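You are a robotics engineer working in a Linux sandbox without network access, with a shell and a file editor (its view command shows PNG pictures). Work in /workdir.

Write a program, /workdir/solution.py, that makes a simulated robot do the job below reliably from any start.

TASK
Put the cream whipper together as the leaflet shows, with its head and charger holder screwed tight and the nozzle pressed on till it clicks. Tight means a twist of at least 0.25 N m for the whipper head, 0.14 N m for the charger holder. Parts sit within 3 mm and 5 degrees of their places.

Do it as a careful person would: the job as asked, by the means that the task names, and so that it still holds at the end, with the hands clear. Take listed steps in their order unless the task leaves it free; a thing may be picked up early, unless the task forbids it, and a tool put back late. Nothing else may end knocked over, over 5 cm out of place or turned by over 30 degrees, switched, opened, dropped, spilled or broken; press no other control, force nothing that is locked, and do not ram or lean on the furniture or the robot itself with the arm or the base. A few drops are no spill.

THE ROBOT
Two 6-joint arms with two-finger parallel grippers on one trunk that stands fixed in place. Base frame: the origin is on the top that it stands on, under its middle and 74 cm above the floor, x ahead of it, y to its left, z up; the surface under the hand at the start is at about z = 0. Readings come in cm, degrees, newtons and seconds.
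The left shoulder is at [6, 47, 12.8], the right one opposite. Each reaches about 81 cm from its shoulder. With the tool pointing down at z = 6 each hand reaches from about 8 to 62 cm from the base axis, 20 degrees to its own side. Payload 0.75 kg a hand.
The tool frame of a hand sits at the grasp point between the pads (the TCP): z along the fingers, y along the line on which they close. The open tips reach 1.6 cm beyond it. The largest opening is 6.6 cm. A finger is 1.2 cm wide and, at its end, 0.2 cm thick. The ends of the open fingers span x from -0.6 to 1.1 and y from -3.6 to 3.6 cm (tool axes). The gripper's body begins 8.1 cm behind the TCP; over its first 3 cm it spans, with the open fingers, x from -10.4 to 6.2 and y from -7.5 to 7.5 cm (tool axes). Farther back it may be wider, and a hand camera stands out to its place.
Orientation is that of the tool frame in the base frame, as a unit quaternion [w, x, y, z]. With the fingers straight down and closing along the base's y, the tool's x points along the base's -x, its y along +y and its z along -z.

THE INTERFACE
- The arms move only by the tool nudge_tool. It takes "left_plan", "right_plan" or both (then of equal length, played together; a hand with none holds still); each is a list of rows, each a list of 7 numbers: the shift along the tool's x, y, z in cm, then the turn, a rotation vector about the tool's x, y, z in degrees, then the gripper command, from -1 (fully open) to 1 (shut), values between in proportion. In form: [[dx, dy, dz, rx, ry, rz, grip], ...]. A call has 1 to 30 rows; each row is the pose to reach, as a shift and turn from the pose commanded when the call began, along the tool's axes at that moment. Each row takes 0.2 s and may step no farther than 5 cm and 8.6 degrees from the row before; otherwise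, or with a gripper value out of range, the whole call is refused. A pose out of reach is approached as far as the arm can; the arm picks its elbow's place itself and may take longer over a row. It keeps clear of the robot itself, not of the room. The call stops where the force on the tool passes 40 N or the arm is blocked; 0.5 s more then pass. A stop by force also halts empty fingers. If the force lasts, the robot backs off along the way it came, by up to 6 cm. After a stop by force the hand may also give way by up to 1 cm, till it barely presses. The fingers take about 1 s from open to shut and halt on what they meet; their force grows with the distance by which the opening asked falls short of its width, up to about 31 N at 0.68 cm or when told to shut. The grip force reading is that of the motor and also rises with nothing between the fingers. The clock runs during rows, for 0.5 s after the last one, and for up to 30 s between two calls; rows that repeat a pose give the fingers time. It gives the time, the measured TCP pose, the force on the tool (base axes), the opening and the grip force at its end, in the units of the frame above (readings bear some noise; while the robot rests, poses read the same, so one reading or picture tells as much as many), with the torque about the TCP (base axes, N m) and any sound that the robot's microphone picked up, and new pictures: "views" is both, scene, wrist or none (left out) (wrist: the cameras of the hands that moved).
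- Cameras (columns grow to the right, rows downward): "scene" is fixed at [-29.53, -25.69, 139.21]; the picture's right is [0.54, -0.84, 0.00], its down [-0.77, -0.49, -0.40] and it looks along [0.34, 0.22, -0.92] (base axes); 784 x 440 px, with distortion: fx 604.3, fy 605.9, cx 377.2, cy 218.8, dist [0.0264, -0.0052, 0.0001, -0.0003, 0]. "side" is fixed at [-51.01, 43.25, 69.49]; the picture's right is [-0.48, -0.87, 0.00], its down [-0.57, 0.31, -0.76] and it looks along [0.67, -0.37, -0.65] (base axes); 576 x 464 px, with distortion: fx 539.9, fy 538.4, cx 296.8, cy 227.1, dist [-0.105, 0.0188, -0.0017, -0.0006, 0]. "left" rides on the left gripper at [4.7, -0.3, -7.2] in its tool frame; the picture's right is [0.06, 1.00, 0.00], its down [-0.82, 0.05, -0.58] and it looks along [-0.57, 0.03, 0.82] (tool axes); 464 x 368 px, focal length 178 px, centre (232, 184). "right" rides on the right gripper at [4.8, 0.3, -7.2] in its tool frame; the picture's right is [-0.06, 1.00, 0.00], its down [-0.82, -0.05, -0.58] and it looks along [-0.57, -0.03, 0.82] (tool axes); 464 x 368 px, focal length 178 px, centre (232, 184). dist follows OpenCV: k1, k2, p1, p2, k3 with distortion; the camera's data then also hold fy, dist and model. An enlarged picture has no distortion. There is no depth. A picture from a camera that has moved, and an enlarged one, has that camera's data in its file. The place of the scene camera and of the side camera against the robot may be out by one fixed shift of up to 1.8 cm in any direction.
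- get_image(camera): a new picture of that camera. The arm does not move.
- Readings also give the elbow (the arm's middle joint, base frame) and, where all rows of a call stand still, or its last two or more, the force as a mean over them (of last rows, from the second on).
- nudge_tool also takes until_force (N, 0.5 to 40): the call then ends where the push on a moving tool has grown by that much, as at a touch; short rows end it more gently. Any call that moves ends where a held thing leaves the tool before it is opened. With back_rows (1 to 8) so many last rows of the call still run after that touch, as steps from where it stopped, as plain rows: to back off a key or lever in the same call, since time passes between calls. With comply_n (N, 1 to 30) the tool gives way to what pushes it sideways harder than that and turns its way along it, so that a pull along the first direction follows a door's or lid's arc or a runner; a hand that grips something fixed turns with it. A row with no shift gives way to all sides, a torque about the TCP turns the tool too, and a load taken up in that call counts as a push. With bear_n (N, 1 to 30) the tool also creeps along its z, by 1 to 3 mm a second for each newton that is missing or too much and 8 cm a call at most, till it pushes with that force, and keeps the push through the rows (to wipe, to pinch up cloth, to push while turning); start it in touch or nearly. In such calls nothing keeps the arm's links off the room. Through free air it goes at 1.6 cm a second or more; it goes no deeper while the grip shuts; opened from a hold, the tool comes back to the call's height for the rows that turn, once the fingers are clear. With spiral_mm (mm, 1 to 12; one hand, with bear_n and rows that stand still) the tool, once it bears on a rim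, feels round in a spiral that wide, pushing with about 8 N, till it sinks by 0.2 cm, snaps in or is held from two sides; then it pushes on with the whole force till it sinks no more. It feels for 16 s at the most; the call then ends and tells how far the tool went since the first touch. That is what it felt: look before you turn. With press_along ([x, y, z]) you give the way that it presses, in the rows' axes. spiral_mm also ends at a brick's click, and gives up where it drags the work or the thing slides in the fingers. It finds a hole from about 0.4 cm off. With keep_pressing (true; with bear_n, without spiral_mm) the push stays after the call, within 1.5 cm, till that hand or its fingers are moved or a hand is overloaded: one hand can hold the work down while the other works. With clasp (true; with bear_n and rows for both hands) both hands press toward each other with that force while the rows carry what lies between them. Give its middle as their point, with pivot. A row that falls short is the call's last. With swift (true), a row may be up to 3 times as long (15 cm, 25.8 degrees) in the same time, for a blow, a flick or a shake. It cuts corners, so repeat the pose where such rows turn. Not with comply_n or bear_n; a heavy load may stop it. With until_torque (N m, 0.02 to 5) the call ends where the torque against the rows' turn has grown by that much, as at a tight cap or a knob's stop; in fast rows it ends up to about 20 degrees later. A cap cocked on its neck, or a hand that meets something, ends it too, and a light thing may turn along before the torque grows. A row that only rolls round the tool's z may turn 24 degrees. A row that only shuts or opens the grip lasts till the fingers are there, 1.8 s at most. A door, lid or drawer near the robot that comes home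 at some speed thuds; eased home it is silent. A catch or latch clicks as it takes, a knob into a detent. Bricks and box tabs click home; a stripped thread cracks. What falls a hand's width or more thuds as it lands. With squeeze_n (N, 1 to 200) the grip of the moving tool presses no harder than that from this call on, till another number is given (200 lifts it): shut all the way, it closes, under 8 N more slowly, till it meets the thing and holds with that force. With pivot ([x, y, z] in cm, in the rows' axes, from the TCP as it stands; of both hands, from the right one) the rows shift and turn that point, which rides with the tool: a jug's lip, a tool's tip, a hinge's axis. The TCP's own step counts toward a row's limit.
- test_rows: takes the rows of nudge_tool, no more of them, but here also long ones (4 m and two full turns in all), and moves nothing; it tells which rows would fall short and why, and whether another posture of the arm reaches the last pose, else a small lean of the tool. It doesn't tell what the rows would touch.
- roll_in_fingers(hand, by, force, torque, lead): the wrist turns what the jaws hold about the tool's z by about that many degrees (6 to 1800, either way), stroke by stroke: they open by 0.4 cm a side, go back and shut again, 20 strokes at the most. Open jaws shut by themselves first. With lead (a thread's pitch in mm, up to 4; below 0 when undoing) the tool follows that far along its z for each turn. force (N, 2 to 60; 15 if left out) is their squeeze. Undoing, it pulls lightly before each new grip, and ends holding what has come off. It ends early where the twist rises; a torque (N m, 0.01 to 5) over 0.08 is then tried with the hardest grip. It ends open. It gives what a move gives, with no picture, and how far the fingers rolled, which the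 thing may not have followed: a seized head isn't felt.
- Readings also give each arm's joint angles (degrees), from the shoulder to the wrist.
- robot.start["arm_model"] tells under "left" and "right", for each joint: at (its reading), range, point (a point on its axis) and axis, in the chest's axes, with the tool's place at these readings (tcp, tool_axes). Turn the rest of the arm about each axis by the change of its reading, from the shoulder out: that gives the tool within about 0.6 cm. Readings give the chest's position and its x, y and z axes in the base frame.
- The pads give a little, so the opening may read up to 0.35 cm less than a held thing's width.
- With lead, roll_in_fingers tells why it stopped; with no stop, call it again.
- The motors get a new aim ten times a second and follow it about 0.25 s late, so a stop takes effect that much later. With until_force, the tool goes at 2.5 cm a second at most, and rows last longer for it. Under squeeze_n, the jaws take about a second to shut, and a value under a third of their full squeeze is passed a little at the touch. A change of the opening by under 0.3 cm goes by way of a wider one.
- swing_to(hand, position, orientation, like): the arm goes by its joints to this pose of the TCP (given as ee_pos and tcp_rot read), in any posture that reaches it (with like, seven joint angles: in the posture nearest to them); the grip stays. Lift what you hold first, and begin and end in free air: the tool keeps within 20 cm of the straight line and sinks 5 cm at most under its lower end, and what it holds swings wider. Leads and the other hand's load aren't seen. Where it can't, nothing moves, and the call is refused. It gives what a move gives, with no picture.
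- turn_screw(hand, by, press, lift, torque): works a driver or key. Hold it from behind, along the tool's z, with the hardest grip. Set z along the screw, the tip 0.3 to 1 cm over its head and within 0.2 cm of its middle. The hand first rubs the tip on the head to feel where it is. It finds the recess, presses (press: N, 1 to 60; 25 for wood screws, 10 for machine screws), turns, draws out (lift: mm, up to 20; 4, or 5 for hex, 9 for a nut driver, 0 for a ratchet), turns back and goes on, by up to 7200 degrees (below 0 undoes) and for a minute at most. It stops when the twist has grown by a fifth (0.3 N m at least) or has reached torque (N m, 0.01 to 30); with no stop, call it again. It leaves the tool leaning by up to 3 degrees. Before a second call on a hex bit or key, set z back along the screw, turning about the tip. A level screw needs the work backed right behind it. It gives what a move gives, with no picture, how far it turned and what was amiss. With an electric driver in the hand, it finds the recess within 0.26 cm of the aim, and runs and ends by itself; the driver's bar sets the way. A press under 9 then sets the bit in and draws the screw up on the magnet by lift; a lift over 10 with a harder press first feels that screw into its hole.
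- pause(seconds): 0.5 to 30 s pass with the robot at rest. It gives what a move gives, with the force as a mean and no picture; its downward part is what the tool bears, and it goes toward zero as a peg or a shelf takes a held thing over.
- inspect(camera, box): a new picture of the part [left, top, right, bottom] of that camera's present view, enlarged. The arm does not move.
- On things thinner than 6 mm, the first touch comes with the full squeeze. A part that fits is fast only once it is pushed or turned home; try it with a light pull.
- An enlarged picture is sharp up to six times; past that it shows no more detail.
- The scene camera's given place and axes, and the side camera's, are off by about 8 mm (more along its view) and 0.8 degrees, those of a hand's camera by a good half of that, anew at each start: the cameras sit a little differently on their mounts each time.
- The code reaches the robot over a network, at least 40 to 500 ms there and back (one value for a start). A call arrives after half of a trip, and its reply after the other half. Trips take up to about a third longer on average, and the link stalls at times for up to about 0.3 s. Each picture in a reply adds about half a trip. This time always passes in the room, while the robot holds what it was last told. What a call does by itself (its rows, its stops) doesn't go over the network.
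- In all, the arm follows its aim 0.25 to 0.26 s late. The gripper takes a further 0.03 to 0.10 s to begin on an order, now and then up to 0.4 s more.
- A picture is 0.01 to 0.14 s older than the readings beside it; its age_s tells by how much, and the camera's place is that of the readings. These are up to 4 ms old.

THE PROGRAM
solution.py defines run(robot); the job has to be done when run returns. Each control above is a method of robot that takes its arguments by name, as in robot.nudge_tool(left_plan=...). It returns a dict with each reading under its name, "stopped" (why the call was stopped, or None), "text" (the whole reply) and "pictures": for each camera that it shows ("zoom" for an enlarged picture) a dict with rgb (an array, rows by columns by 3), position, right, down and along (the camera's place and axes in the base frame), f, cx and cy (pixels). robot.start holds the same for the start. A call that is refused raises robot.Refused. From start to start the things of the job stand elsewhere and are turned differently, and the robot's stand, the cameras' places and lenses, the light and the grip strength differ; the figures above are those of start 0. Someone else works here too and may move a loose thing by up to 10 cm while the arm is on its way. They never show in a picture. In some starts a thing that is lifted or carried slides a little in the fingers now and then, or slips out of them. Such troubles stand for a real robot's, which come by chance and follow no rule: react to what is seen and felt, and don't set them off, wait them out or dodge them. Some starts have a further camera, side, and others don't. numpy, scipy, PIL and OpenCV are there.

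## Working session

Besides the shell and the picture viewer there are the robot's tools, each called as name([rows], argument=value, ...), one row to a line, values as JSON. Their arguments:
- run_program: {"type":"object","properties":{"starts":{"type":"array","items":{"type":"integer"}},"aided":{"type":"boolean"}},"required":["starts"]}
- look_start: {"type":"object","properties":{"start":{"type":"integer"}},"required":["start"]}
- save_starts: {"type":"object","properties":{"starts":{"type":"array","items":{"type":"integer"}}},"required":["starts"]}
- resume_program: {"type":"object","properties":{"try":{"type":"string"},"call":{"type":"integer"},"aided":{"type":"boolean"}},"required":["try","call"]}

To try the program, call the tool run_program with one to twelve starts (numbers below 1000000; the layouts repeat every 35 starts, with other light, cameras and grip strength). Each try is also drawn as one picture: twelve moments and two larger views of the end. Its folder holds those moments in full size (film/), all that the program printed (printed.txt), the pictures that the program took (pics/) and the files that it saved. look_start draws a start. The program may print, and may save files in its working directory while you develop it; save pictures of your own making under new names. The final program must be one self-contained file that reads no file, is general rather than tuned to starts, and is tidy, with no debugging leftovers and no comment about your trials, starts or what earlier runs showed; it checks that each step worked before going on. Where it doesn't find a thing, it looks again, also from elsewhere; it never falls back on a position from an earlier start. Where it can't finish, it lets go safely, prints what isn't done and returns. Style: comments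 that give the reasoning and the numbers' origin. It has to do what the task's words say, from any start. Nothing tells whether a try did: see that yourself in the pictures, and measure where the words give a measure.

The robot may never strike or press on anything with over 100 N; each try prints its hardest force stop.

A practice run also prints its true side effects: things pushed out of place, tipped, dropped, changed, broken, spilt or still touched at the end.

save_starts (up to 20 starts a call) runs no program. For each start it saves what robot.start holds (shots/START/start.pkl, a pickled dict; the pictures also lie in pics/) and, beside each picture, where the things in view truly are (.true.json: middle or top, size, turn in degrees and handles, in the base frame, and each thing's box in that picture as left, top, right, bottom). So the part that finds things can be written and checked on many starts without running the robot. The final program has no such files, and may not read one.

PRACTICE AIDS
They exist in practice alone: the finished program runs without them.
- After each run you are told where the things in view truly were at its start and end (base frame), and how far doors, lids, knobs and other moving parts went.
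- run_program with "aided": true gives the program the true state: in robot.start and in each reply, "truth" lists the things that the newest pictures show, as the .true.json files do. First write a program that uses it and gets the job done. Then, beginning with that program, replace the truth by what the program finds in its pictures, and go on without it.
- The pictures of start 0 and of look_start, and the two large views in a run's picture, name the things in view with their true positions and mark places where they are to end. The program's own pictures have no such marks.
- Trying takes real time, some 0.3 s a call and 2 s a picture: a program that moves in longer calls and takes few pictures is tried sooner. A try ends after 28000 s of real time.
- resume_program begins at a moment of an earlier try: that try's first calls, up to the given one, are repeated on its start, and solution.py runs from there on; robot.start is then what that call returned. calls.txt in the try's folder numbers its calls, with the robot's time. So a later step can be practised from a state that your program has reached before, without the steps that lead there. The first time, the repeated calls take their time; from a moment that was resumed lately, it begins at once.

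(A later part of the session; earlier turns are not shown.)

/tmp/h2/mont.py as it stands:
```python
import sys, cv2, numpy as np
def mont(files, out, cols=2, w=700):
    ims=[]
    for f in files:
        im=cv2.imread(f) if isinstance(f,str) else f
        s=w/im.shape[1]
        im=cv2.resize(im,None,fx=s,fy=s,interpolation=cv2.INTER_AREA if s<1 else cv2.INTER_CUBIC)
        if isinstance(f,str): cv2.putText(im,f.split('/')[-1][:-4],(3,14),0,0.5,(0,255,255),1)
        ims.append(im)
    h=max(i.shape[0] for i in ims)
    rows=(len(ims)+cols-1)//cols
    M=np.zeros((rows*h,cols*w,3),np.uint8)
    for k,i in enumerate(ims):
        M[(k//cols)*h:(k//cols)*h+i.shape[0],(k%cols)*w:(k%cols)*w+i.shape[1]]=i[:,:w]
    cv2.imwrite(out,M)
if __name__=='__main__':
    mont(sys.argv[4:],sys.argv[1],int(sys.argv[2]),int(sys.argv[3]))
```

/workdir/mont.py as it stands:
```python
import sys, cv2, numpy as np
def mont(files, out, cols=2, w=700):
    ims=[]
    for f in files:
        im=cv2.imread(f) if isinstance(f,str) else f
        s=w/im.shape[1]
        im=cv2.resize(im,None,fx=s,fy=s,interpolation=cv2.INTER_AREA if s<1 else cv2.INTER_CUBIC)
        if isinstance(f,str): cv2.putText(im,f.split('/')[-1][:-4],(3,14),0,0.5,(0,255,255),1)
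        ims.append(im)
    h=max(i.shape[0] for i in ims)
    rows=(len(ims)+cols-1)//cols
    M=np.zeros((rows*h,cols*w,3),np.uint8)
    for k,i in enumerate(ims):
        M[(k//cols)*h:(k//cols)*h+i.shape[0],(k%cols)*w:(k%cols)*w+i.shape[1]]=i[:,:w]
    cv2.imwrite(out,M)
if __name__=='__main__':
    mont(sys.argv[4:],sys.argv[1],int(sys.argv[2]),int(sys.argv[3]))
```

```bash
cd /workdir && cat src/c_parts.py src/e_survey.py src/d_kin.py
```

```text
# ---------------------------------------------------------------- the things (cm; measured in enlarged pictures)

MID = (0, 0)
ALL = (-1, 99)
HEAD_TOP, INLET_TOP, STEM_TOP = 2.9, 4.4, 4.13
INLET, STEM = (1.37, 0), (-1.76, 0)


def hoops(*sizes, n=8):
    """Points on level circles (radius, height)."""
    a = np.linspace(0, 2 * np.pi, n, endpoint=False)
    return np.concatenate([np.c_[r * np.cos(a), r * np.sin(a), z + 0 * a] for r, z in sizes])


def halo(r, top, foot=0.0):
    """Points round an upright cylinder's outline for a camera toward +x: before its foot, beside it, past its top."""
    return np.array([p for p in hoops((r, foot)) if p[0] > -0.01] + [p for p in hoops((r, top)) if p[0] < 0.01]
                    + [(0, s * r, foot + f * (top - foot)) for s in (-1, 1) for f in (0.33, 0.67)])


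def box(*ranges):
    return np.stack(np.meshgrid(*ranges), -1).reshape(-1, 3).astype(float)


def edges(corners, cue):
    """The sides of a flat polygon, given counterclockwise, as lines."""
    corners = [vec(*c) for c in corners]
    normal = np.cross(corners[1] - corners[0], corners[2] - corners[1])
    return [(a, b, unit(np.cross(b - a, normal)), cue) for a, b in zip(corners, corners[1:] + corners[:1])]


LEVER = Pose((-1.0, 2.85, 3.85), turn([17, 0, 0])), vec(0.58, 1.45, 0.16)
SQUARE = np.array([(-1, -1, 1), (1, -1, 1), (1, 1, 1), (-1, 1, 1)])

BOTTLE = Shape([(MID, [(0, 0), (3.12, 0), (3.12, 0.95), (3.05, 1.0), (3.05, 9.7), (2.93, 10.25), (2.35, 11.6),
                       (2.35, 13.4), (2.14, 13.4), (2.14, 2), (0, 2)], ANY, (5, 11))],
               [(MID, 2.14, 13.4, LIGHTER), (MID, 2.34, 13.4, DARKER), (MID, 3.12, 0.02, LIGHTER), (MID, 3.05, 1.01, DARKER)],
               colour=("steel", hoops((1.3, 13.4), (2, 2.5), (2, 6), (1.8, 9.5), n=6), halo(3.8, 13.4, 2)))
FLANK = Shape([(MID, BOTTLE.solids[0][1], ANY, (1, 10))])  # all that a camera beside the bottle sees of it
GASKET = Shape([(MID, [(1.62, 0), (1.85, 0), (2.05, 0.4), (2.05, 0.66), (2.35, 0.66), (2.35, 1.06), (2.3, 1.1),
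                       (1.57, 1.1), (1.62, 0)], FROM_BLUE, (0.6, 1.2))],
               [(MID, 1.62, 0.02, TO_BLUE)],
               colour=("blue", hoops((1.95, 1.1), n=12), np.r_[halo(2.9, 1.1, 0.4), hoops((0.5, 0.5), n=6)]))
HEAD = Shape([(MID, [(0, 0), (2.9, 0), (2.92, HEAD_TOP - 0.16), (2.78, HEAD_TOP), (0, HEAD_TOP)], ANY, ALL),
              (INLET, [(0, 2), (1.04, 2), (1.04, INLET_TOP - 0.1), (0.95, INLET_TOP), (0.7, INLET_TOP),
                       (0.48, INLET_TOP - 0.3), (0.48, 3), (0, 3)], None, ALL),
              (STEM, [(0, 2), (0.43, 2), (0.43, STEM_TOP - 0.15), (0.3, STEM_TOP), (0, STEM_TOP)], None, ALL)],
             [(MID, 2.78, HEAD_TOP, DARKER), (INLET, 0.7, INLET_TOP, LIGHTER), (INLET, 0.95, INLET_TOP, DARKER),
              (INLET, 1.04, 2.98, LIGHTER), (STEM, 0.3, STEM_TOP, DARKER), (STEM, 0.43, 2.98, LIGHTER)],
             edges(LEVER[0](SQUARE * LEVER[1]), LIGHTER), [LEVER],
             colour=("pale", hoops((1.2, HEAD_TOP), (2.4, HEAD_TOP), n=10), halo(3.5, HEAD_TOP)))
CHARGER = Shape([(MID, [(0, 0), (0.4, 0), (0.4, 0.9), (0.87, 1.9), (0.87, 5.6), (0.8, 5.94), (0.62, 6.22), (0.34, 6.41),
                        (0, 6.48)], LIGHTER, ALL)],
                colour=("gold", hoops((0.45, 2), (0.45, 3.7), (0.45, 5.4), n=4), halo(1.4, 6, 1.5)))
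HOLDER = Shape([(MID, [(0, 0), (1.44, 0), (1.44, 6.69), (0.95, 7.2), (0, 7.2)], LIGHTER, ALL)],
               [(MID, 0.93, 7.2, DARKER)],
               colour=("dark", hoops((0.9, 0.3), (0.9, 2.5), (0.9, 4.5), (1.0, 6.6), n=4), halo(2.0, 7)))
NOZZLE = Shape([(MID, [(0, 0), (0.87, 0), (0.79, 1.0), (0.77, 2), (0.77, 2.1), (0, 2.1)], FROM_GREY, (-1, 2)),
                (MID, [(0, 1.9), (0.77, 1.9), (0.77, 2), (0.74, 3.0), (0.46, 4.28), (0.43, 4.4), (0.27, 4.4), (0.27, 3), (0, 3)],
                 FROM_WHITE, (2, 4.3))],
               [(MID, 0.27, 4.4, LIGHTER), (MID, 0.43, 4.4, DARKER)],
               colour=("pale", hoops((0.4, 2.2), (0.4, 3.2), (0.4, 4.2), n=4), halo(1.5, 3.8)))
BLOCK = Shape([(MID, [(0, 0), (2.5, 0), (2.5, 3.2), (0, 3.2)], None, ALL)], [(MID, 1.0, 3.2, LIGHTER)],
              edges(SQUARE * (3, 2.5, 3.2), ANY),
              colour=("wood", hoops((1.6, 3.2), (2.2, 3.2)), halo(4.2, 3.2)))


def on_board(*rows):
    """Points of the leaflet's slanted board from (across, up) in cm; it faces -y."""
    return np.array([(u, -9.65 + 0.48 * v, 0.88 * v) for u, v in rows])


LEAFLET = Shape([], lines=edges(on_board((-21, 0), (21, 0), (21, 30), (-21, 30)), FROM_WHITE),
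                colour=("paper", on_board(*[(u, 1) for u in range(-20, 21, 4)], *[(u, v) for u in (-20, 20) for v in (3, 8, 13, 18)]),
                        on_board(*[(u, -1.3) for u in range(-20, 21, 4)], *[(u, v) for u in (-22.5, 22.5) for v in (0, 1, 2, 8, 12)])))
LEAFLET.middle, LEAFLET.radius, LEAFLET.height = vec(0, -2.5, 13), 22.0, 26.5

# The most telling things come first, so that a search can leave out the places that they take up.
SHAPES = dict(gasket=GASKET, block=BLOCK, charger=CHARGER, bottle=BOTTLE, holder=HOLDER, head=HEAD, nozzle=NOZZLE)
# The score from which a find counts: between the worst of the thing itself and the best of look-alikes.
SURE = dict(gasket=0.3, block=0.38, charger=0.24, bottle=0.2, holder=0.34, head=0.17, nozzle=0.22)

# What an arm has to keep clear of, as convex solids.
HULLS = dict(leaflet=Hull(np.r_[box((-21, 21), (-9.7, 9.7), (0,)), box((-21, 21), (4, 6), (26.5,))]),
             gasket=Hull(hoops((2.4, 0), (2.4, 1.1), n=12)), block=Hull(box((-3, 3), (-2.5, 2.5), (0, 3.2))),
             charger=Hull(hoops((1, 0), (1, 6.5))), holder=Hull(hoops((1.5, 0), (1.5, 7.2))),
             bottle=Hull(hoops((3.2, 0), (3.2, 10), (2.4, 13.4), n=12)), head=Hull(hoops((3, 0), (3, 3), (2.3, 4.4), n=12)),
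             lever=Hull(LEVER[0](box((-1, 1), (-1, 1), (-1, 1)) * LEVER[1])), nozzle=Hull(hoops((0.9, 0), (0.6, 4.4))))
# The robot's own fixed parts: the trunk's foot, pole and head, and each arm's plate, turret and box.
FIXED = [Hull(hoops((4.9, 0), (4.9, 4), (3.7, 10), n=12)),
         Hull(np.r_[hoops((3.3, 10)) + (-1, 0, 0), hoops((3.3, 54)) + (-15.5, 0, 0)]),
         Hull(np.r_[box((-18, -12), (-3, 3), (54,)), box((-16, -7), (-5, 5), (62, 69))]),
         *[Hull(points + (6, y, 0)) for y in (-47, 47)
           for points in (hoops((11, 0), (11, 2)), hoops((7, 0), (7, 16)), box((-21, -7), (-5, 5), (0, 5)))]]

# Tool frame, y counted from a finger's inner face; triangulated from hand pictures at four openings.
TIP, TIP_X = 1.6, 0.33  # the tips end 1.6 cm beyond the TCP; their middle lies a little toward the hand camera
PAD = vec(TIP_X, 0, TIP - 0.2)  # the fingers toe in, so they pinch just behind their ends
FINGER_EDGES = [((0.79, 0.243, 1.39), (1.28, 1.152, -0.82), (1, 0.5, 0.4)),
                ((0.82, -0.01, 1.58), (-0.05, -0.01, 1.585), (0, -1, 1)),
                ((-0.263, 0.0, 1.4), (-2.01, 0.497, -2.955), (-1, -1, 0.3))]
FINGER_HULL = [(0.95, -0.1, 1.75), (-0.3, -0.1, 1.75), (0.95, 0.35, 1.75), (1.75, 0.55, -2.5), (1.85, 2.2, -2.5),
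               (2.7, 1.0, -5), (2.7, 3.2, -5), (-2.85, 0.55, -5.4), (2.7, 4.2, -8), (-3.5, 4.2, -8), (-3.5, 0.8, -8)]


def on_finger(points, opening, side):
    return (np.array(points, float) + (0, opening / 2, 0)) * (1, side, 1)


def finger_edges(opening):
    """The fingers as a shape; fitting it tells how the hand camera sits on the hand."""
    shape = Shape([], lines=[(on_finger(a, opening, s), on_finger(b, opening, s), vec(*out) * (1, s, 1), LIGHTER)
                             for a, b, out in FINGER_EDGES for s in (-1, 1)])
    shape.radius, shape.middle = opening / 2 + 1, vec(0, 0, 0.5)
    return shape


def finger_hulls(opening):
    return [Hull(on_finger(FINGER_HULL, opening, side)) for side in (-1, 1)]


# How a part is held: the height above its foot at which the pads pinch it, how far the tips reach past that, the
# opening that then reads, and the greatest height at which it is still safe after a slide.
Grip = namedtuple("Grip", "height depth width limit")
GRIPS = dict(bottle=Grip(12.3, 0.2, 4.6, 13.0), gasket=Grip(0.88, 0.43, 4.57, 1.05), head=Grip(1.0, 0.2, 5.73, 2.2),
             charger=Grip(3.8, 0.2, 1.59, 5.4), holder=Grip(4.9, 0.2, 2.74, 6.4), nozzle=Grip(2.2, 0.2, 1.37, 3.0))
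# Where it goes, in the leaflet's order: on which part and where on that; the heights of its foot above that part's
# where it passes over everything, begins to enter and comes to rest; and how far aside it must be to let the hand
# camera see the seat.
Seat = namedtuple("Seat", "on at over entry rest aside")
SEATS = dict(gasket=Seat("bottle", MID, 13.4, 13.4, 12.8, 4.2), head=Seat("bottle", MID, 13.9, 13.9, 12.8, 4.4),
             charger=Seat("head", INLET, 4.5, INLET_TOP, 3.0, 2.0), holder=Seat("head", INLET, 9.5, INLET_TOP, 3.8, 2.5),
             nozzle=Seat("head", STEM, 4.5, STEM_TOP, 3.6, 0.0))
# The threads: cm a turn, degrees from resting to seated, N m a degree from there on, and by how much the twist should
# grow, at best and at the least. That is more than the 0.25 and 0.14 N m asked for, as a reading scatters by 0.02.
Thread = namedtuple("Thread", "lead travel slope aim enough")
THREADS = dict(head=Thread(0.3, 1080, 0.065, 0.34, 0.29), holder=Thread(0.2, 1070, 0.02, 0.22, 0.18))


def seat_point(name, things, z):
    return things[SEATS[name].on]((*SEATS[name].at, z))


# ---------------------------------------------------------------- calibration

class Survey:
    """One least-squares estimate of the arms' joint offsets, all cameras' mounts and the places of standing things.

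    The readings are some degrees off, but constant joint offsets explain nearly all of that. Things of known shape
    that stand upright on the table serve as landmarks: every sighting of one improves the whole estimate.
    """

    def __init__(self):
        self.index, self.mounts, self.sightings = {}, {}, []
        self.x, self.cov = np.zeros(0), np.zeros((0, 0))
        self.old, self.pull = np.zeros((0, 0)), np.zeros(0)  # the priors and older sightings say: old @ x = pull

    def declare(self, key, value, sigma):
        self.index[key] = np.arange(len(self.x), len(self.x) + len(value))
        variance = np.square(sigma)
        self.x, self.cov = np.r_[self.x, value], block_diag(self.cov, np.diag(variance))
        self.old, self.pull = block_diag(self.old, np.diag(1 / variance)), np.r_[self.pull, value / variance]

    def __getitem__(self, key):
        return self.x[self.index[key]]

    def add_camera(self, name, mount):
        """mount: the given pose, of a hand camera in its tool's frame. The sigmas are the stated errors."""
        self.mounts[name] = mount
        if name in SHOULDER:
            self.declare(name, np.zeros(6), [0.5, 0.35, 0.6] + [0.4] * 3)
            self.declare((name, "joints"), np.zeros(6), [1.2, 1.2, 1.5, 2.5, 2.5, 2.0])
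            self.declare((name, "foot"), np.zeros(3), [0.3, 0.3, 0.1])
        else:
            self.declare(name, np.zeros(6), [1.2] * 3 + [0.6] * 3)

    def add_mark(self, pose, spread, rise):
        """A new landmark (x, y, z, yaw); spread and rise are how far its place and its height are in doubt."""
        key = len(self.index)
        self.declare(key, vec(*pose.p, pose.yaw), [spread, spread, rise, 20])
        return key

    def mark(self, key):
        return Pose(self[key][:3], spin(self[key][3]))

    def mount(self, name):
        return self.mounts[name].moved(self[name][:3], self[name][3:])

    def tool(self, side, angles):
        """Where the tool truly is at these joint readings."""
        return links(side, angles + self[side, "joints"])[2].moved(self[side, "foot"])

    def angles(self, side, tool, like):
        """The joint readings at which the tool is truly at this pose, or None."""
        a = joints(side, tool.moved(-self[side, "foot"]), like)
        return None if a is None else a - self[side, "joints"]

    def camera(self, name, angles=None):
        return self.mount(name) if angles is None else self.tool(name, angles) @ self.mount(name)

    def _drift(self, name, angles, point, key):
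        """How a landmark moves against a camera (shift at the point, turn) per unit of each unknown."""
        J = np.zeros((6, len(self.x)))

        def hinge(columns, origins, axes):
            J[:, columns] = -np.r_[np.radians(np.cross(axes, point - origins)).T, axes.T]

        frame = np.eye(3) if angles is None else self.tool(name, angles).R
        J[:3, self.index[name][:3]] = -frame
        hinge(self.index[name][3:], self.camera(name, angles).p, frame.T)
        if angles is not None and key != "fingers":
            hinge(self.index[name, "joints"], *hinges(name, angles + self[name, "joints"]))
            J[:3, self.index[name, "foot"]] = -np.eye(3)
        if key not in ("fingers", None):
            J[[0, 1, 2, 5], self.index[key]] = 1
        return J

    def doubt(self, view, point, key=None):
        """Standard deviation (cm across the line of sight) of where a view should show a landmark's point."""
        J = self._drift(view.name, view.angles, point, key)[:3]
        J = view.pose.R[:, :2].T @ J
        return float(np.sqrt(np.linalg.eigvalsh(J @ self.cov @ J.T)[-1]))

    @staticmethod
    def _sighting(found, key):
        view = found.view
        S, b = found.evidence()
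        return view.name, view.angles, key, found.shape, view.pose.inv() @ found.pose, S @ block_diag(view.pose.R, view.pose.R), b

    def _residual(self, name, angles, key, shape, seen, S, b):
        camera = self.camera(name, angles)
        seen = camera @ seen
        expected = self.tool(name, angles) if key == "fingers" else self.mark(key)
        turned = turn_of(between(seen.axis, expected.axis) if shape.round else expected.R @ seen.R.T)
        S = S @ block_diag(camera.R.T, camera.R.T)
        J = self._drift(name, angles, seen(shape.middle), key)
        if shape.round:
            J[5] = 0
        return S @ np.r_[expected(shape.middle) - seen(shape.middle), turned] - b, S @ J

    def absorb(self, fits):
        """Take in one picture's fits (by landmark, or "fingers"); returns the keys of those that disagree with the rest."""
        sightings = {key: self._sighting(found, key) for key, found in fits.items()}
        rows = {key: self._residual(*sighting) for key, sighting in sightings.items()}

        def misfit(without=None):
            kept = [row for key, row in rows.items() if key != without]
            if not kept:
                return 0.0
            r, J = (np.concatenate(part) for part in zip(*kept))
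            return r @ np.linalg.solve(np.eye(len(r)) + J @ self.cov @ J.T, r)

        while rows:
            worst = min(rows, key=misfit)
            if misfit() - misfit(worst) < 7 ** 2:  # seven standard deviations
                break
            del rows[worst]
        self.sightings += [sightings[key] for key in rows]
        for n in range(3 if rows else 0):
            self._improve(settled=n > 0, retire=max(0, len(self.sightings) - 30) if n == 2 else 0)
        return [key for key in fits if key not in rows]

    def _improve(self, settled, retire):
        """One Gauss-Newton step. Sightings that fit badly lose weight; the oldest are kept only as linear terms."""
        H, g = self.old.copy(), self.pull.copy()
        for i, sighting in enumerate(self.sightings, 1):
            r, J = self._residual(*sighting)
            w = 1 / (1 + r @ r / 16) if settled else 1 / np.sqrt(1 + r @ r / 400)
            H += w * J.T @ J
            g += w * J.T @ (J @ self.x - r)
            if i == retire:
                self.old, self.pull = H.copy(), g.copy()
        del self.sightings[:retire]
        self.cov = np.linalg.inv(H)
        self.x = np.linalg.solve(H, g)


# ---------------------------------------------------------------- arm geometry

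# Lengths and joint ranges as in robot.start["arm_model"]. Angles here are: waist, shoulder, elbow, forearm roll,
# wrist pitch, wrist roll, all right-handed (the left arm's readings mirror the three rolls).
SHOULDER = {"left": vec(6, 47, 12.8), "right": vec(6, -47, 12.8)}
UPPER, FORE, HAND = vec(6, 0, 30), 30.0, 19.97
LOWEST, HIGHEST = vec(-175, -104, 2, -175, -105, -175), vec(175, 70, 178, 175, 126, 175)


def links(side, a):
    """Elbow point, wrist point and tool pose for joint angles a."""
    R = spin(a[0]) @ pitch(a[1])
    elbow = SHOULDER[side] + R @ UPPER
    R = R @ pitch(a[2])
    wrist = elbow + FORE * R[:, 2]
    R = R @ spin(a[3]) @ pitch(a[4]) @ spin(a[5])
    return elbow, wrist, Pose(wrist + HAND * R[:, 2], R)


def joints(side, tool, like):
    """Joint angles (elbow up, wrist most like the given angles) that give this tool pose, or None if too far."""
    w = tool.p - HAND * tool.axis - SHOULDER[side]
    d, upper = norm(w), norm(UPPER)
    if not 8 < d < upper + FORE - 0.01:
        return None
    sight = np.degrees(np.arctan2(np.hypot(w[0], w[1]), w[2]))
    arm = sight - np.degrees(np.arccos((d * d + upper ** 2 - FORE ** 2) / (2 * d * upper)))
    fore = sight + np.degrees(np.arccos((d * d + FORE ** 2 - upper ** 2) / (2 * d * FORE)))
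    shoulder = arm - bearing(UPPER[::-2])
    M = (spin(bearing(w)) @ pitch(fore)).T @ tool.R
    bend = np.degrees(np.arccos(np.clip(M[2, 2], -1, 1)))
    twist = bearing(M[:, 2])
    last = bearing(((spin(twist) @ pitch(bend)).T @ M)[:, 0])
    wrists = [like[3:] + wrap(vec(*wrist) - like[3:]) for wrist in ((twist, bend, last), (twist + 180, -bend, last + 180))]
    wrist = min(wrists, key=lambda v: norm((v - like[3:]) * (1, 2, 0.3)))
    return vec(bearing(w), shoulder, fore - shoulder, *wrist)


def hinges(side, a):
    """A point on each joint's axis and the axis' direction."""
    elbow, wrist, tool = links(side, a)
    across = spin(a[0])[:, 1]
    fore = unit(wrist - elbow)
    points = [SHOULDER[side], SHOULDER[side], elbow, wrist, wrist, wrist]
    return np.array(points), np.array([UP, across, across, fore, turn(fore * a[3]) @ across, tool.axis])
```

```bash
cd /workdir && cat src/f_arm.py; cat dt.sh rp.py fin.py ck.sh
```

```text
# ---------------------------------------------------------------- moving an arm

OPEN = 6.6
# Friction holds a joint until its aim leads by this much (degrees); measured by creeping each joint to and fro.
PLAY = vec(0.17, 0.55, 0.35, 0.15, 0.17, 0.15)
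STIFFNESS = vec(0.75, 3.0, 4.0, 0.17, 0.65, 0.18)  # N m per degree, from force readings against the joints' lag
SWEEP = vec(1.2, 1.0, 0.85, 0.4, 0.4, 0.25)  # the most that any bit of the arm moves, in cm per degree of each joint
PARK = vec(0, -19, 91, 0, 109, 0)  # drawn in, pointing ahead, hand down and above everything on the table
READY = vec(0, -19, 91, 0, -35, 0)  # the same with the wrist bent up, as it is for a grip from the side

# The arm as balls (x, y, z, radius), laid over pictures of it: a finger, the hand's rails, camera, motor and wrist.
FINGER_BALLS = np.array([(0.33, 0.15, 1.2, 0.65), (0.1, 0.45, 0, 1.0), (-0.1, 0.9, -1.6, 1.5), (0, 1.5, -3.6, 2.2),
                         (-0.2, 2.2, -6.3, 2.8)])
HAND_BALLS = np.array([*[(x, y, -9.9, 2.1) for x in (-1.9, 1.5) for y in (-5.9, -2, 2, 5.9)],
                       (4.9, 0, -8.4, 1.9), (3.8, 0, -11, 1.8), (-5.2, 0, -11.3, 2.6), (-9, -1.1, -12, 3.3),
                       (-9, 1.1, -12, 3.3), (0, 0, -13.5, 3.3), (0, 0, -17.5, 3.8)])
FOREARM_BALLS = np.array([(0, 5), (0.17, 5), (0.35, 3.8), (0.53, 3.8), (0.7, 4.5), (0.87, 5.5), (1, 5.5)])  # share, radius
UPPER_BALLS = np.array([(0.2, 3.5), (0.4, 3), (0.6, 3), (0.8, 3.5), (1, 5.5)])


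class Mishap(Exception):
    """Something did not go as it should; the job takes stock and tries again."""


def line(start, end, step=3.0, degrees=7.0):
    """Poses along the straight way, without the start."""
    shift, rotation = end.p - start.p, turn_of(end.R @ start.R.T)
    n = int(max(1, np.ceil(norm(shift) / step), np.ceil(norm(rotation) / degrees)))
    return [start.moved(shift * i / n, rotation * i / n) for i in range(1, n + 1)]


def backed(tool, distance):
    return tool @ Pose((0, 0, -distance))


def home(angles):
    """The rest posture with the wrist bent the same way."""
    return PARK if angles[4] > 0 else READY


def bent(angles, like):
    """Whether the wrist is bent the same way, and enough so that its two rolls can be told apart."""
    return angles[4] * np.sign(like[4]) > 12


class Arm:
    """Takes true tool poses and commands ahead of them by each joint's play and sag, which it learns as it goes."""

    def __init__(self, robot, side, survey):
        self.robot, self.side, self.survey = robot, side, survey
        self.signs = vec(-1, 1, 1, -1, 1, -1) if side == "left" else np.ones(6)
        self.read(robot.start)
        self.aim = self.angles.copy()  # the joint angles last commanded; rows are given from their pose
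        self.sag = np.zeros(6)
        self.grip = 1 - 2 * min(self.width, OPEN) / OPEN
        self.load = self.hold = None  # the name of what it carries, and that thing's pose in the tool frame
        self.firm, self.balks = True, 0  # whether the load sits well enough to be worked with; how often it missed its seat

    def read(self, reply):
        self.reply = reply
        self.angles = np.delete(reply[self.side + "_joint angles"], 2) * self.signs
        w, x, y, z = reply[self.side + "_tcp_rot"]
        self.refine(Pose(reply[self.side + "_ee_pos"], Rotation.from_quat([x, y, z, w]).as_matrix()))
        self.width, self.twist = reply[self.side + "_gripper_width"], reply[self.side + "_wrist_torque"][2]

    def refine(self, reading):
        """The tool's pose is read more finely than the joints."""
        self.reading, exact = reading, joints(self.side, reading, self.angles)
        if exact is not None and np.abs(exact - self.angles).max() < 2:
            self.angles = exact

    @property
    def tool(self):
        return self.survey.tool(self.side, self.angles)

    @property
    def carried(self):
        return self.tool @ self.hold

    def balls(self, angles, opening):
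        """Rows (x, y, z, radius): the fingers' ten come first, the upper arm's five last."""
        a, foot = angles + self.survey[self.side, "joints"], self.survey[self.side, "foot"]
        elbow, wrist, tool = links(self.side, a)
        fingers = [on_finger(FINGER_BALLS[:, :3], opening, side) for side in (-1, 1)]
        upper = (spin(a[0]) @ pitch(a[1]))[:, 2] * UPPER[2]
        centres = np.r_[tool(np.concatenate([*fingers, HAND_BALLS[:, :3]])), wrist + FOREARM_BALLS[:, :1] * (elbow - wrist),
                        SHOULDER[self.side] + UPPER_BALLS[:, :1] * upper]
        radii = [rows[:, -1] for rows in (FINGER_BALLS, FINGER_BALLS, HAND_BALLS, FOREARM_BALLS, UPPER_BALLS)]
        return np.c_[centres + foot, np.concatenate(radii)]

    def solve(self, poses, like=None):
        """Joint readings for a run of tool poses, or None where one is out of reach."""
        path, a = [], self.angles if like is None else like
        for pose in poses:
            a = self.survey.angles(self.side, pose, a)
            if a is None or (a < LOWEST).any() or (a > HIGHEST).any():
                return None
            path.append(a)
        return path

    def call(self, control, **arguments):
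        try:
            self.read(getattr(self.robot, control)(**arguments))
        except self.robot.Refused as refusal:
            raise Mishap(f"the {self.side} arm's move was refused ({refusal})") from None
        if self.reply["stopped"]:  # the robot now aims at where it is
            self.aim, self.sag = self.angles.copy(), np.zeros(6)
            if "left the tool" in self.reply["stopped"]:
                self.load = None
            if "amount asked" not in self.reply["stopped"]:
                raise Mishap(f"the {self.side} arm stopped ({self.reply['stopped']})")
        return not self.reply["stopped"]

    def leap(self, angles):
        """The robot's own move by the joints, which unlike rows can pass a straight wrist."""
        pose = links(self.side, angles)[2]
        x, y, z, w = Rotation.from_matrix(pose.R).as_quat().tolist()
        self.call("swing_to", hand=self.side, position=pose.p.tolist(), orientation=[w, x, y, z],
                  like=np.insert(angles * self.signs, 2, 0).tolist())
        self.aim, self.sag = angles.copy(), np.zeros(6)

    def flip(self):
        """From one rest posture to the other. The robot now and then finds no way, less often if the leap is short."""
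        rest = READY if home(self.angles) is PARK else PARK
        self.swing([np.r_[rest[:4], -25 * np.sign(rest[4]), 0]])
        for bend in (25, 20, 30, 35):
            if home(self.angles) is not rest:
                with suppress(Mishap):
                    self.leap(np.r_[rest[:4], bend * np.sign(rest[4]), 0])
        if home(self.angles) is not rest:
            raise Mishap(f"the {self.side} wrist would not bend the other way")
        self.swing([rest])

    def steps(self, a, b):
        """Joint angles from a to b that lie within a row's limits (5 cm, 8.6 degrees) of one another."""
        move = links(self.side, a)[2].inv() @ links(self.side, b)[2]
        if norm(move.p) < 4.9 and norm(turn_of(move.R)) < 8.45:
            return [b]
        return self.steps(a, (a + b) / 2) + self.steps((a + b) / 2, b)

    def send(self, aims, **options):
        """Command these joint angles, in as many rows and calls as their limits need. False: a stop asked for came."""
        steps = [step for a, b in zip([self.aim, *aims], aims) for step in self.steps(a, b)]
        while steps:
            start, rows = links(self.side, self.aim)[2].inv(), []
            while steps and len(rows) < 30:
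                move = start @ links(self.side, steps[0])[2]
                if norm(turn_of(move.R)) > 170:  # a rotation vector can't tell more than half a turn
                    break
                rows.append([*move.p.tolist(), *turn_of(move.R).tolist(), float(self.grip)])
                self.aim = steps.pop(0)
            if not self.call("nudge_tool", **{self.side + "_plan": rows}, **options):
                return False
            if "out of reach" in self.reply["text"] or np.abs(self.aim - self.angles).max() > 12:
                self.leap(self.angles)  # so that the robot's aim is known again
                raise Mishap(f"the {self.side} arm did not follow")
        return True

    def follow(self, path, push=None, rest=0, touching=False, **options):
        """Go through these joint readings; push is a force (N, base axes) to exert on whatever is there."""
        if path is None:
            raise Mishap(f"a pose is out of the {self.side} arm's reach")
        before = last = self.angles
        lead, aims = np.zeros(6), []
        for a in path:
            moving = np.abs(a - last) > 0.07
            lead, last = np.where(moving, PLAY * np.sign(a - last), lead), np.where(moving, a, last)
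            aims.append(a + lead + self.sag + self.yielding(a, push))
        done = self.send(aims + aims[-1:] * rest, **options)
        if done and push is None and not touching:
            lag = self.aim - self.angles
            told = np.where(lead != 0, lag - lead, np.clip(self.sag, lag - PLAY, lag + PLAY))
            # Each landing scatters by 0.1 degrees, so after a short move only a part of the miss is sag.
            self.sag += np.clip(0.45 + norm(self.angles - before) / 40, 0, 1) * np.clip(told - self.sag, -1.5, 1.5)
        return done

    def yielding(self, a, force):
        """By how much the joints give under a force at the tool."""
        if force is None:
            return np.zeros(6)
        points, axes = hinges(self.side, a)
        return np.cross(axes, links(self.side, a)[2].p - points) @ force / 100 / STIFFNESS

    def go(self, pose, step=2.0, within=None, **options):
        """Straight to a pose, step cm a row; with within (cm), correct until the readings say that it is that near."""
        self.follow(self.solve(line(self.tool, pose, step)), **options)
        for _ in range(7 if within else 0):
            before = self.miss(pose)
            if before < within:
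                return
            self.follow(self.solve([pose]))
            if self.miss(pose) > max(1.2, 0.8 * before):
                break
        if within and self.miss(pose) > max(within, 0.5):  # friction alone leaves less
            raise Mishap(f"something holds the {self.side} hand back")

    def miss(self, pose):
        off = pose.inv() @ self.tool
        return max(norm(off.p), 0.15 * norm(turn_of(off.R)))

    def swing(self, stops):
        """By the joints from stop to stop, easing in and out so that no corner is cut and a load isn't jolted."""
        path, last = [], self.angles
        for stop in stops:
            n = int(max(norm((stop - last) * SWEEP) / (2.2 if self.load else 3), np.abs(stop - last).max() / 6)) + 2
            path += [last + (stop - last) * (1 - np.cos(np.pi * i / n)) / 2 for i in range(1, n + 1)]
            last = stop
        self.follow(path, rest=1)

    def back_off(self):
        """Draw the fingers back from between things, as far as the arm can."""
        far = next((d for d in (6, 5, 4, 3) if self.solve([backed(self.tool, d)])), 0)
        self.go(backed(self.tool, far) if far else self.tool.moved(5 * UP), step=1.5)

    def pause(self):
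        self.call("pause", seconds=0.5)
        return self

    def open(self, width=OPEN):
        self.grip, self.load = 1 - 2 * min(width, OPEN) / OPEN, None
        self.send([self.aim])

    def shut(self):
        self.grip = 1
        self.send([self.aim] * 2)


class Room:
    """The solids that one arm has to keep clear of, and ways between them."""

    def __init__(self, arm, solids):
        self.arm, self.solids = arm, [(solid, pose.inv()) for solid, pose in solids]

    def body(self, angles, opening, loaded):
        balls = self.arm.balls(angles, opening)[:-5]
        if loaded:
            shape, place = SHAPES[self.arm.load], self.arm.survey.tool(self.arm.side, angles) @ self.arm.hold
            skin = hoops(*[(shape.radius, z) for z in np.linspace(0, shape.height, int(shape.height / 2) + 2)])
            balls = np.r_[balls, np.c_[place(skin), np.full(len(skin), 0.4)]]
        return balls

    def measure(self, path, opening, loaded=False):
        """For each posture the least distance (cm) to any solid, and the heights of all balls' undersides."""
        balls = np.array([self.body(a, opening, loaded) for a in path])
        gaps = [(solid.distance(into(balls[..., :3])) - balls[..., 3]).min(1) for solid, into in self.solids]
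        return np.min(gaps, 0), balls[..., 2] - balls[..., 3]

    def gap(self, path, opening):
        """The least distance along a path; -1 if it is None or takes more than the fingers within 0.7 cm of the table."""
        if path is None:
            return -1.0
        gaps, bottoms = self.measure(path, opening)
        return gaps.min() if bottoms[:, 10:].min() > 0.7 else -1.0

    def route(self, goal):
        """Joint stops from where the arm is to the goal: the shortest way by a few higher and drawn-in postures."""
        arm, loaded, rest = self.arm, self.arm.load is not None, home(goal)
        nodes = [arm.angles, goal]
        for a in nodes[:2]:
            tool = arm.survey.tool(arm.side, a)
            for pose in (tool.moved(7 * UP), tool.moved(15 * UP), backed(tool, 10)):
                nodes += arm.solve([pose], a) or []
            nodes += [rest + (a[0], 0, 0, 0, 0, roll) for roll in (a[5], 0)]
            nodes += [a + (0, -lift, 0, 0, lift * (rest is PARK), 0) for lift in (12, 25)]
        nodes += [rest + (a[0], 0, 0, 0, 0, b[5]) for a, b in ((arm.angles, goal), (goal, arm.angles))]
        nodes = nodes[:2] + [a for a in nodes[2:] if (a > LOWEST).all() and (a < HIGHEST).all() and bent(a, rest)]
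        ends, bottoms = self.measure(nodes[:2], arm.width, loaded)
        floor = min(15, bottoms.min()) - 1  # 14 cm is above anything that someone may have put in the way

        def free(a, b, margin, growth):  # less than the margin will do near an end that is itself closer
            path = np.linspace(a, b, int(norm((b - a) * SWEEP) / 1.5) + 3)
            gaps, bottoms = self.measure(path, arm.width, loaded)
            need = ends - 0.3 + growth * np.linalg.norm((path[:, None] - nodes[:2]) * SWEEP, axis=2)
            return bottoms.min() > floor and (gaps > np.minimum(margin, need.min(1))).all()

        for wanted in ((2, 0.15), (2, 0), (1.2, 0), (0.6, 0)):  # 2 cm covers sag and trailing with room to spare
            queue, reached = [(0.0, [0])], set()
            while queue:
                length, way = heapq.heappop(queue)
                if way[-1] in reached or len(way) > 1 and not free(nodes[way[-2]], nodes[way[-1]], *wanted):
                    continue
                if way[-1] == 1:
                    return [nodes[i] for i in way[1:]]
                reached.add(way[-1])
                for i in set(range(len(nodes))) - reached:
                    heapq.heappush(queue, (length + 5 + norm((nodes[i] - nodes[way[-1]]) * SWEEP), way + [i]))
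        raise Mishap(f"the {arm.side} arm has no free way")
#!/bin/bash
# dt.sh run [from [to]] : condensed dev trace
awk -v a=${2:-0} -v b=${3:-99999} '$1+0>=a && $1+0<=b' runs/$1*/dev.txt | grep -v "   view\|  cal " | cut -c1-${W:-175}
"""Offline replay: rp.replay(folder, upto, own=False) runs the current sources (or the run's own solution.py) on the logged replies."""
import sys,glob,pickle,cv2,numpy as np,os
from mont import mont
class Stop(BaseException): pass
def unpack(r):
    r=dict(r); r['pictures']={k:dict(p,rgb=cv2.imdecode(p['rgb'],1)) for k,p in r['pictures'].items()}; return r
def folder(n): return n if os.path.isdir(str(n)) else sorted(glob.glob(f'/workdir/runs/{n}'+('*' if 'start' not in str(n) else '')))[0]
def load(f): return pickle.load(open(folder(f)+'/log.pkl','rb'))
class Robot:
    class Refused(Exception): pass
    def __init__(s,L,upto,hook): s.L=L; s.i=0; s.hook=hook; s.miss=0; s.upto=upto; s.start=unpack(L[0][2])
    def __getattr__(s,n):
        def f(**k):
            if s.i>=min(s.upto,len(s.L)-1): raise Stop
            if n=='swing_to' and s.L[s.i+1][0]!=n: raise s.Refused('refused')
            if s.L[s.i+1][0]!=n:
                s.miss+=1
                if s.miss>25: print('DIVERGED at',s.i,n,s.L[s.i+1][0]); raise Stop
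                if n in('nudge_tool','pause'): return unpack(next(s.L[j][2] for j in range(s.i,-1,-1) if 'time' in s.L[j][2]))
                while s.L[s.i+1][0]!=n: s.i+=1
            s.i+=1
            if s.hook: s.hook(s.i)
            return unpack(s.L[s.i][2])
        return f
def source(f=None):
    G={'__name__':'sol'}
    for p in [folder(f)+'/solution.py'] if f else sorted(glob.glob('/workdir/src/[a-z]_*.py'))+['/workdir/exp/dev.py']: exec(compile(open(p).read(),p,'exec'),G)
    return G
def replay(f,upto=10**9,own=True,hook=None):
    """returns (globals, job, log); stops before call upto+1"""
    G=source(f if own else None); L=load(f); G['_ST']['replay']=1
    J=G['Job']; init=J.__init__; box=[]
    def i2(self,*a): box.append(self); init(self,*a)
    J.__init__=i2
    try: G['_run'](G['_Spy'](Robot(L,upto,hook and (lambda i:hook(G,box[0],L,i)))))
    except Stop: pass
    return G,box[0],L
def pic(L,i):
    r=unpack(L[i][2]); return next(iter(r['pictures'].values()))
def draw(G,view,items,S=2,gain=1.3,col=(0,255,0),im=None):
    if im is None: im=np.clip(cv2.resize(view.rgb[...,::-1],None,fx=S,fy=S,interpolation=cv2.INTER_CUBIC)*float(gain),0,255).astype('u1')
    for sh,po in items:
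        o=G['Outline'](view,sh,po,[x for x in items if x[1] is not po],spacing=8/S)
        for u in (o.uv+.5)*S-.5: cv2.circle(im,tuple(np.int32(u*16)),12,col,-1,cv2.LINE_AA,4)
    return im
def sheet(f,calls,out='/workdir/v/m.png',cols=4,w=400):
    L=load(f); ims=[]
    for i in calls:
        if i<len(L) and L[i][2]['pictures']:
            im=np.clip(pic(L,i)['rgb'][...,::-1]*1.2,0,255).astype('u1').copy(); cv2.putText(im,str(i),(3,16),0,.6,(0,255,255),2); ims.append(im)
    mont(ims,out,cols,w)
if __name__=='__main__':
    a=sys.argv[2:]; calls=[]
    for x in a: calls+=list(range(int(x.split('-')[0]),int(x.split('-')[-1])+1))
    sheet(sys.argv[1],calls)
from rp import *
for f in sys.argv[1:]:
    L=load(f); T={}
    for n,k,r in L:
        if r.get('pictures'):
            for t in r.get('truth',[]): T[t['name']]=t
    print(f,' | '.join('%s z%s t%d'%(n.split()[-1][:4],t['foot_top_z'][0],t['tilt']) for n,t in T.items() if n.split()[0] in('whipper','gas') or 'holder' in n))
#!/bin/bash
# ck.sh RUN CALL [extra.py] : dev build that resumes from that run's checkpoint
cd /workdir; f=$(ls -d runs/$1*|head -1)/ck$(printf %03d $2).pkl
echo "_CK='$(base64 -w0 $f)'; _ST['base']=$2" > exp/ck.py; ./mk.sh exp/dev.py exp/ck.py $3
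```

```bash
cd /workdir && ./dt.sh 029_start13 440 560 | head -90; python3 rp.py 029_start13 460-502
```

```text
440  872   sight nozzle 0.51 [-0.02  0.12] fit-mark [ 0.   -0.02  0.02] tilt 0.2 true z [0.0, 4.4]
445  878   hand nozzle 0.33/0.32 pinch [ 0.4  -0.    1.38] axis [ 0. -0. -1.] w 1.33 err [ 0.09  0.15 -0.04] tilt 0.1/0
447  880   hand nozzle 0.43/0.40 pinch [ 0.4  -0.    1.36] axis [ 0.01 -0.   -1.  ] w 1.33 err [ 0.02  0.23 -0.01] tilt 0.3/1
448  883 >> steady
449  890   TRUE nozzle in right moved [-0.23 -0.19  0.16] tilt 1
455  907   sight bottle 0.64 [0.13 0.11] fit-mark [-0.02 -0.02 -0.  ] tilt 0.1 true z [0.0, 13.4]
457  910   sight bottle 0.53 [0.1  0.11] fit-mark [ 0.   -0.01 -0.  ] tilt 0.0 true z [0.0, 13.4]
464  920 >> mount right nozzle
466  933   TRUE nozzle in right moved [ 0.25  0.15 -0.08] tilt 1
467  933   hand nozzle 0.42/0.28 pinch [ 0.4  -0.    1.31] axis [ 0.01 -0.   -1.  ] w 1.32 err [-0.04  0.13  0.11] tilt 0.7/1
470  937   hand nozzle 0.33/0.35 pinch [ 0.38 -0.    1.37] axis [ 0.01 -0.   -1.  ] w 1.32 err [-0.1   0.17  0.05] tilt 0.4/1
470  937 PRINT the head does not show where it should
470  937 >> regroup
471  939 ADVANCE ('nozzle', 'home')
471  939 >> seek nozzle head
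471  939 >> release
475  946 PRINT the bottle is not where it was
475  946 >> regroup
478  950 ADVANCE ('nozzle', 'home')
478  950 >> seek nozzle head
481  969   TRUE nozzle in right moved [-0.28 -0.16  0.13] tilt 1
483  974 ADVANCE ('nozzle', 'home')
483  974 >> steady
484  977   TRUE nozzle in right moved [-0.17  0.15  0.03] tilt 2
489  988   sight bottle 0.65 [0.14 0.05] fit-mark [-0.    0.01  0.  ] tilt 0.1 true z [0.0, 13.4]
491  990   sight bottle 0.49 [0.14 0.05] fit-mark [-0.  0. -0.] tilt 0.0 true z [0.0, 13.4]
496  999 >> mount right nozzle
497 1006   TRUE nozzle in right moved [ 0.32 -0.11 -0.06] tilt 2
498 1011   TRUE nozzle in right moved [ 0.14  0.07 -0.17] tilt 2
499 1011   hand nozzle 0.40/0.24 pinch [ 0.37 -0.01  1.37] axis [ 0.02 -0.   -1.  ] w 1.33 err [-0.07  0.17  0.02] tilt 1.1/2
502 1015   hand nozzle 0.38/0.41 pinch [ 0.36 -0.01  1.44] axis [ 0.01 -0.   -1.  ] w 1.33 err [-0.1   0.22 -0.04] tilt 0.7/1
502 1015 PRINT the head does not show where it should
502 1015 >> regroup
503 1017 ADVANCE ('nozzle', 'home')
503 1017 >> seek nozzle head
503 1017 >> release
507 1024 PRINT the bottle is not where it was
507 1024 >> regroup
510 1028 ADVANCE ('nozzle', 'home')
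510 1028 >> seek nozzle head
513 1048   TRUE nozzle in right moved [-0.3  -0.06  0.21] tilt 1
515 1052 ADVANCE ('nozzle', 'home')
515 1052 >> steady
521 1067   sight bottle 0.62 [0.07 0.05] fit-mark [-0.    0.01 -0.  ] tilt 0.1 true z [0.0, 13.4]
523 1069   sight bottle 0.53 [0.04 0.05] fit-mark [ 0.01 -0.01  0.  ] tilt 0.1 true z [0.0, 13.4]
530 1079 >> mount right nozzle
531 1087   TRUE bottle at [19.8 -2.6  6.7] moved [-0.1 -0.5  0. ] tilt 0
532 1092   TRUE holder at [19.4 -4.  18.7] moved [ 0.2 -0.4 -0.2] tilt 0
532 1092   TRUE nozzle in right moved [ 0.34  0.09 -0.18] tilt 2
533 1092   hand nozzle 0.46/0.41 pinch [ 0.35 -0.01  1.41] axis [ 0.01 -0.   -1.  ] w 1.33 err [-0.04  0.24  0.01] tilt 1.1/2
536 1095   hand nozzle 0.37/0.40 pinch [ 0.35 -0.01  1.43] axis [ 0.01 -0.   -1.  ] w 1.33 err [-0.02  0.17 -0.02] tilt 0.7/1
536 1095 PRINT the head does not show where it should
536 1095 >> regroup
537 1097 ADVANCE ('nozzle', 'home')
537 1097 >> seek nozzle head
537 1097 >> release
541 1104 PRINT the bottle is not where it was
541 1104 >> regroup
544 1107 ADVANCE ('nozzle', 'home')
544 1107 >> seek nozzle head
547 1126   TRUE nozzle in right moved [-0.4  -0.04  0.21] tilt 1
549 1131 ADVANCE ('nozzle', 'home')
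549 1131 >> steady
554 1145   sight bottle 0.59 [0.08 0.03] fit-mark [-0.01  0.01  0.  ] tilt 0.2 true z [0.0, 13.4]
557 1148   sight bottle 0.47 [0.06 0.05] fit-mark [ 0.01 -0.   -0.  ] tilt 0.1 true z [0.0, 13.4]
560 1154 >> mount right nozzle
```

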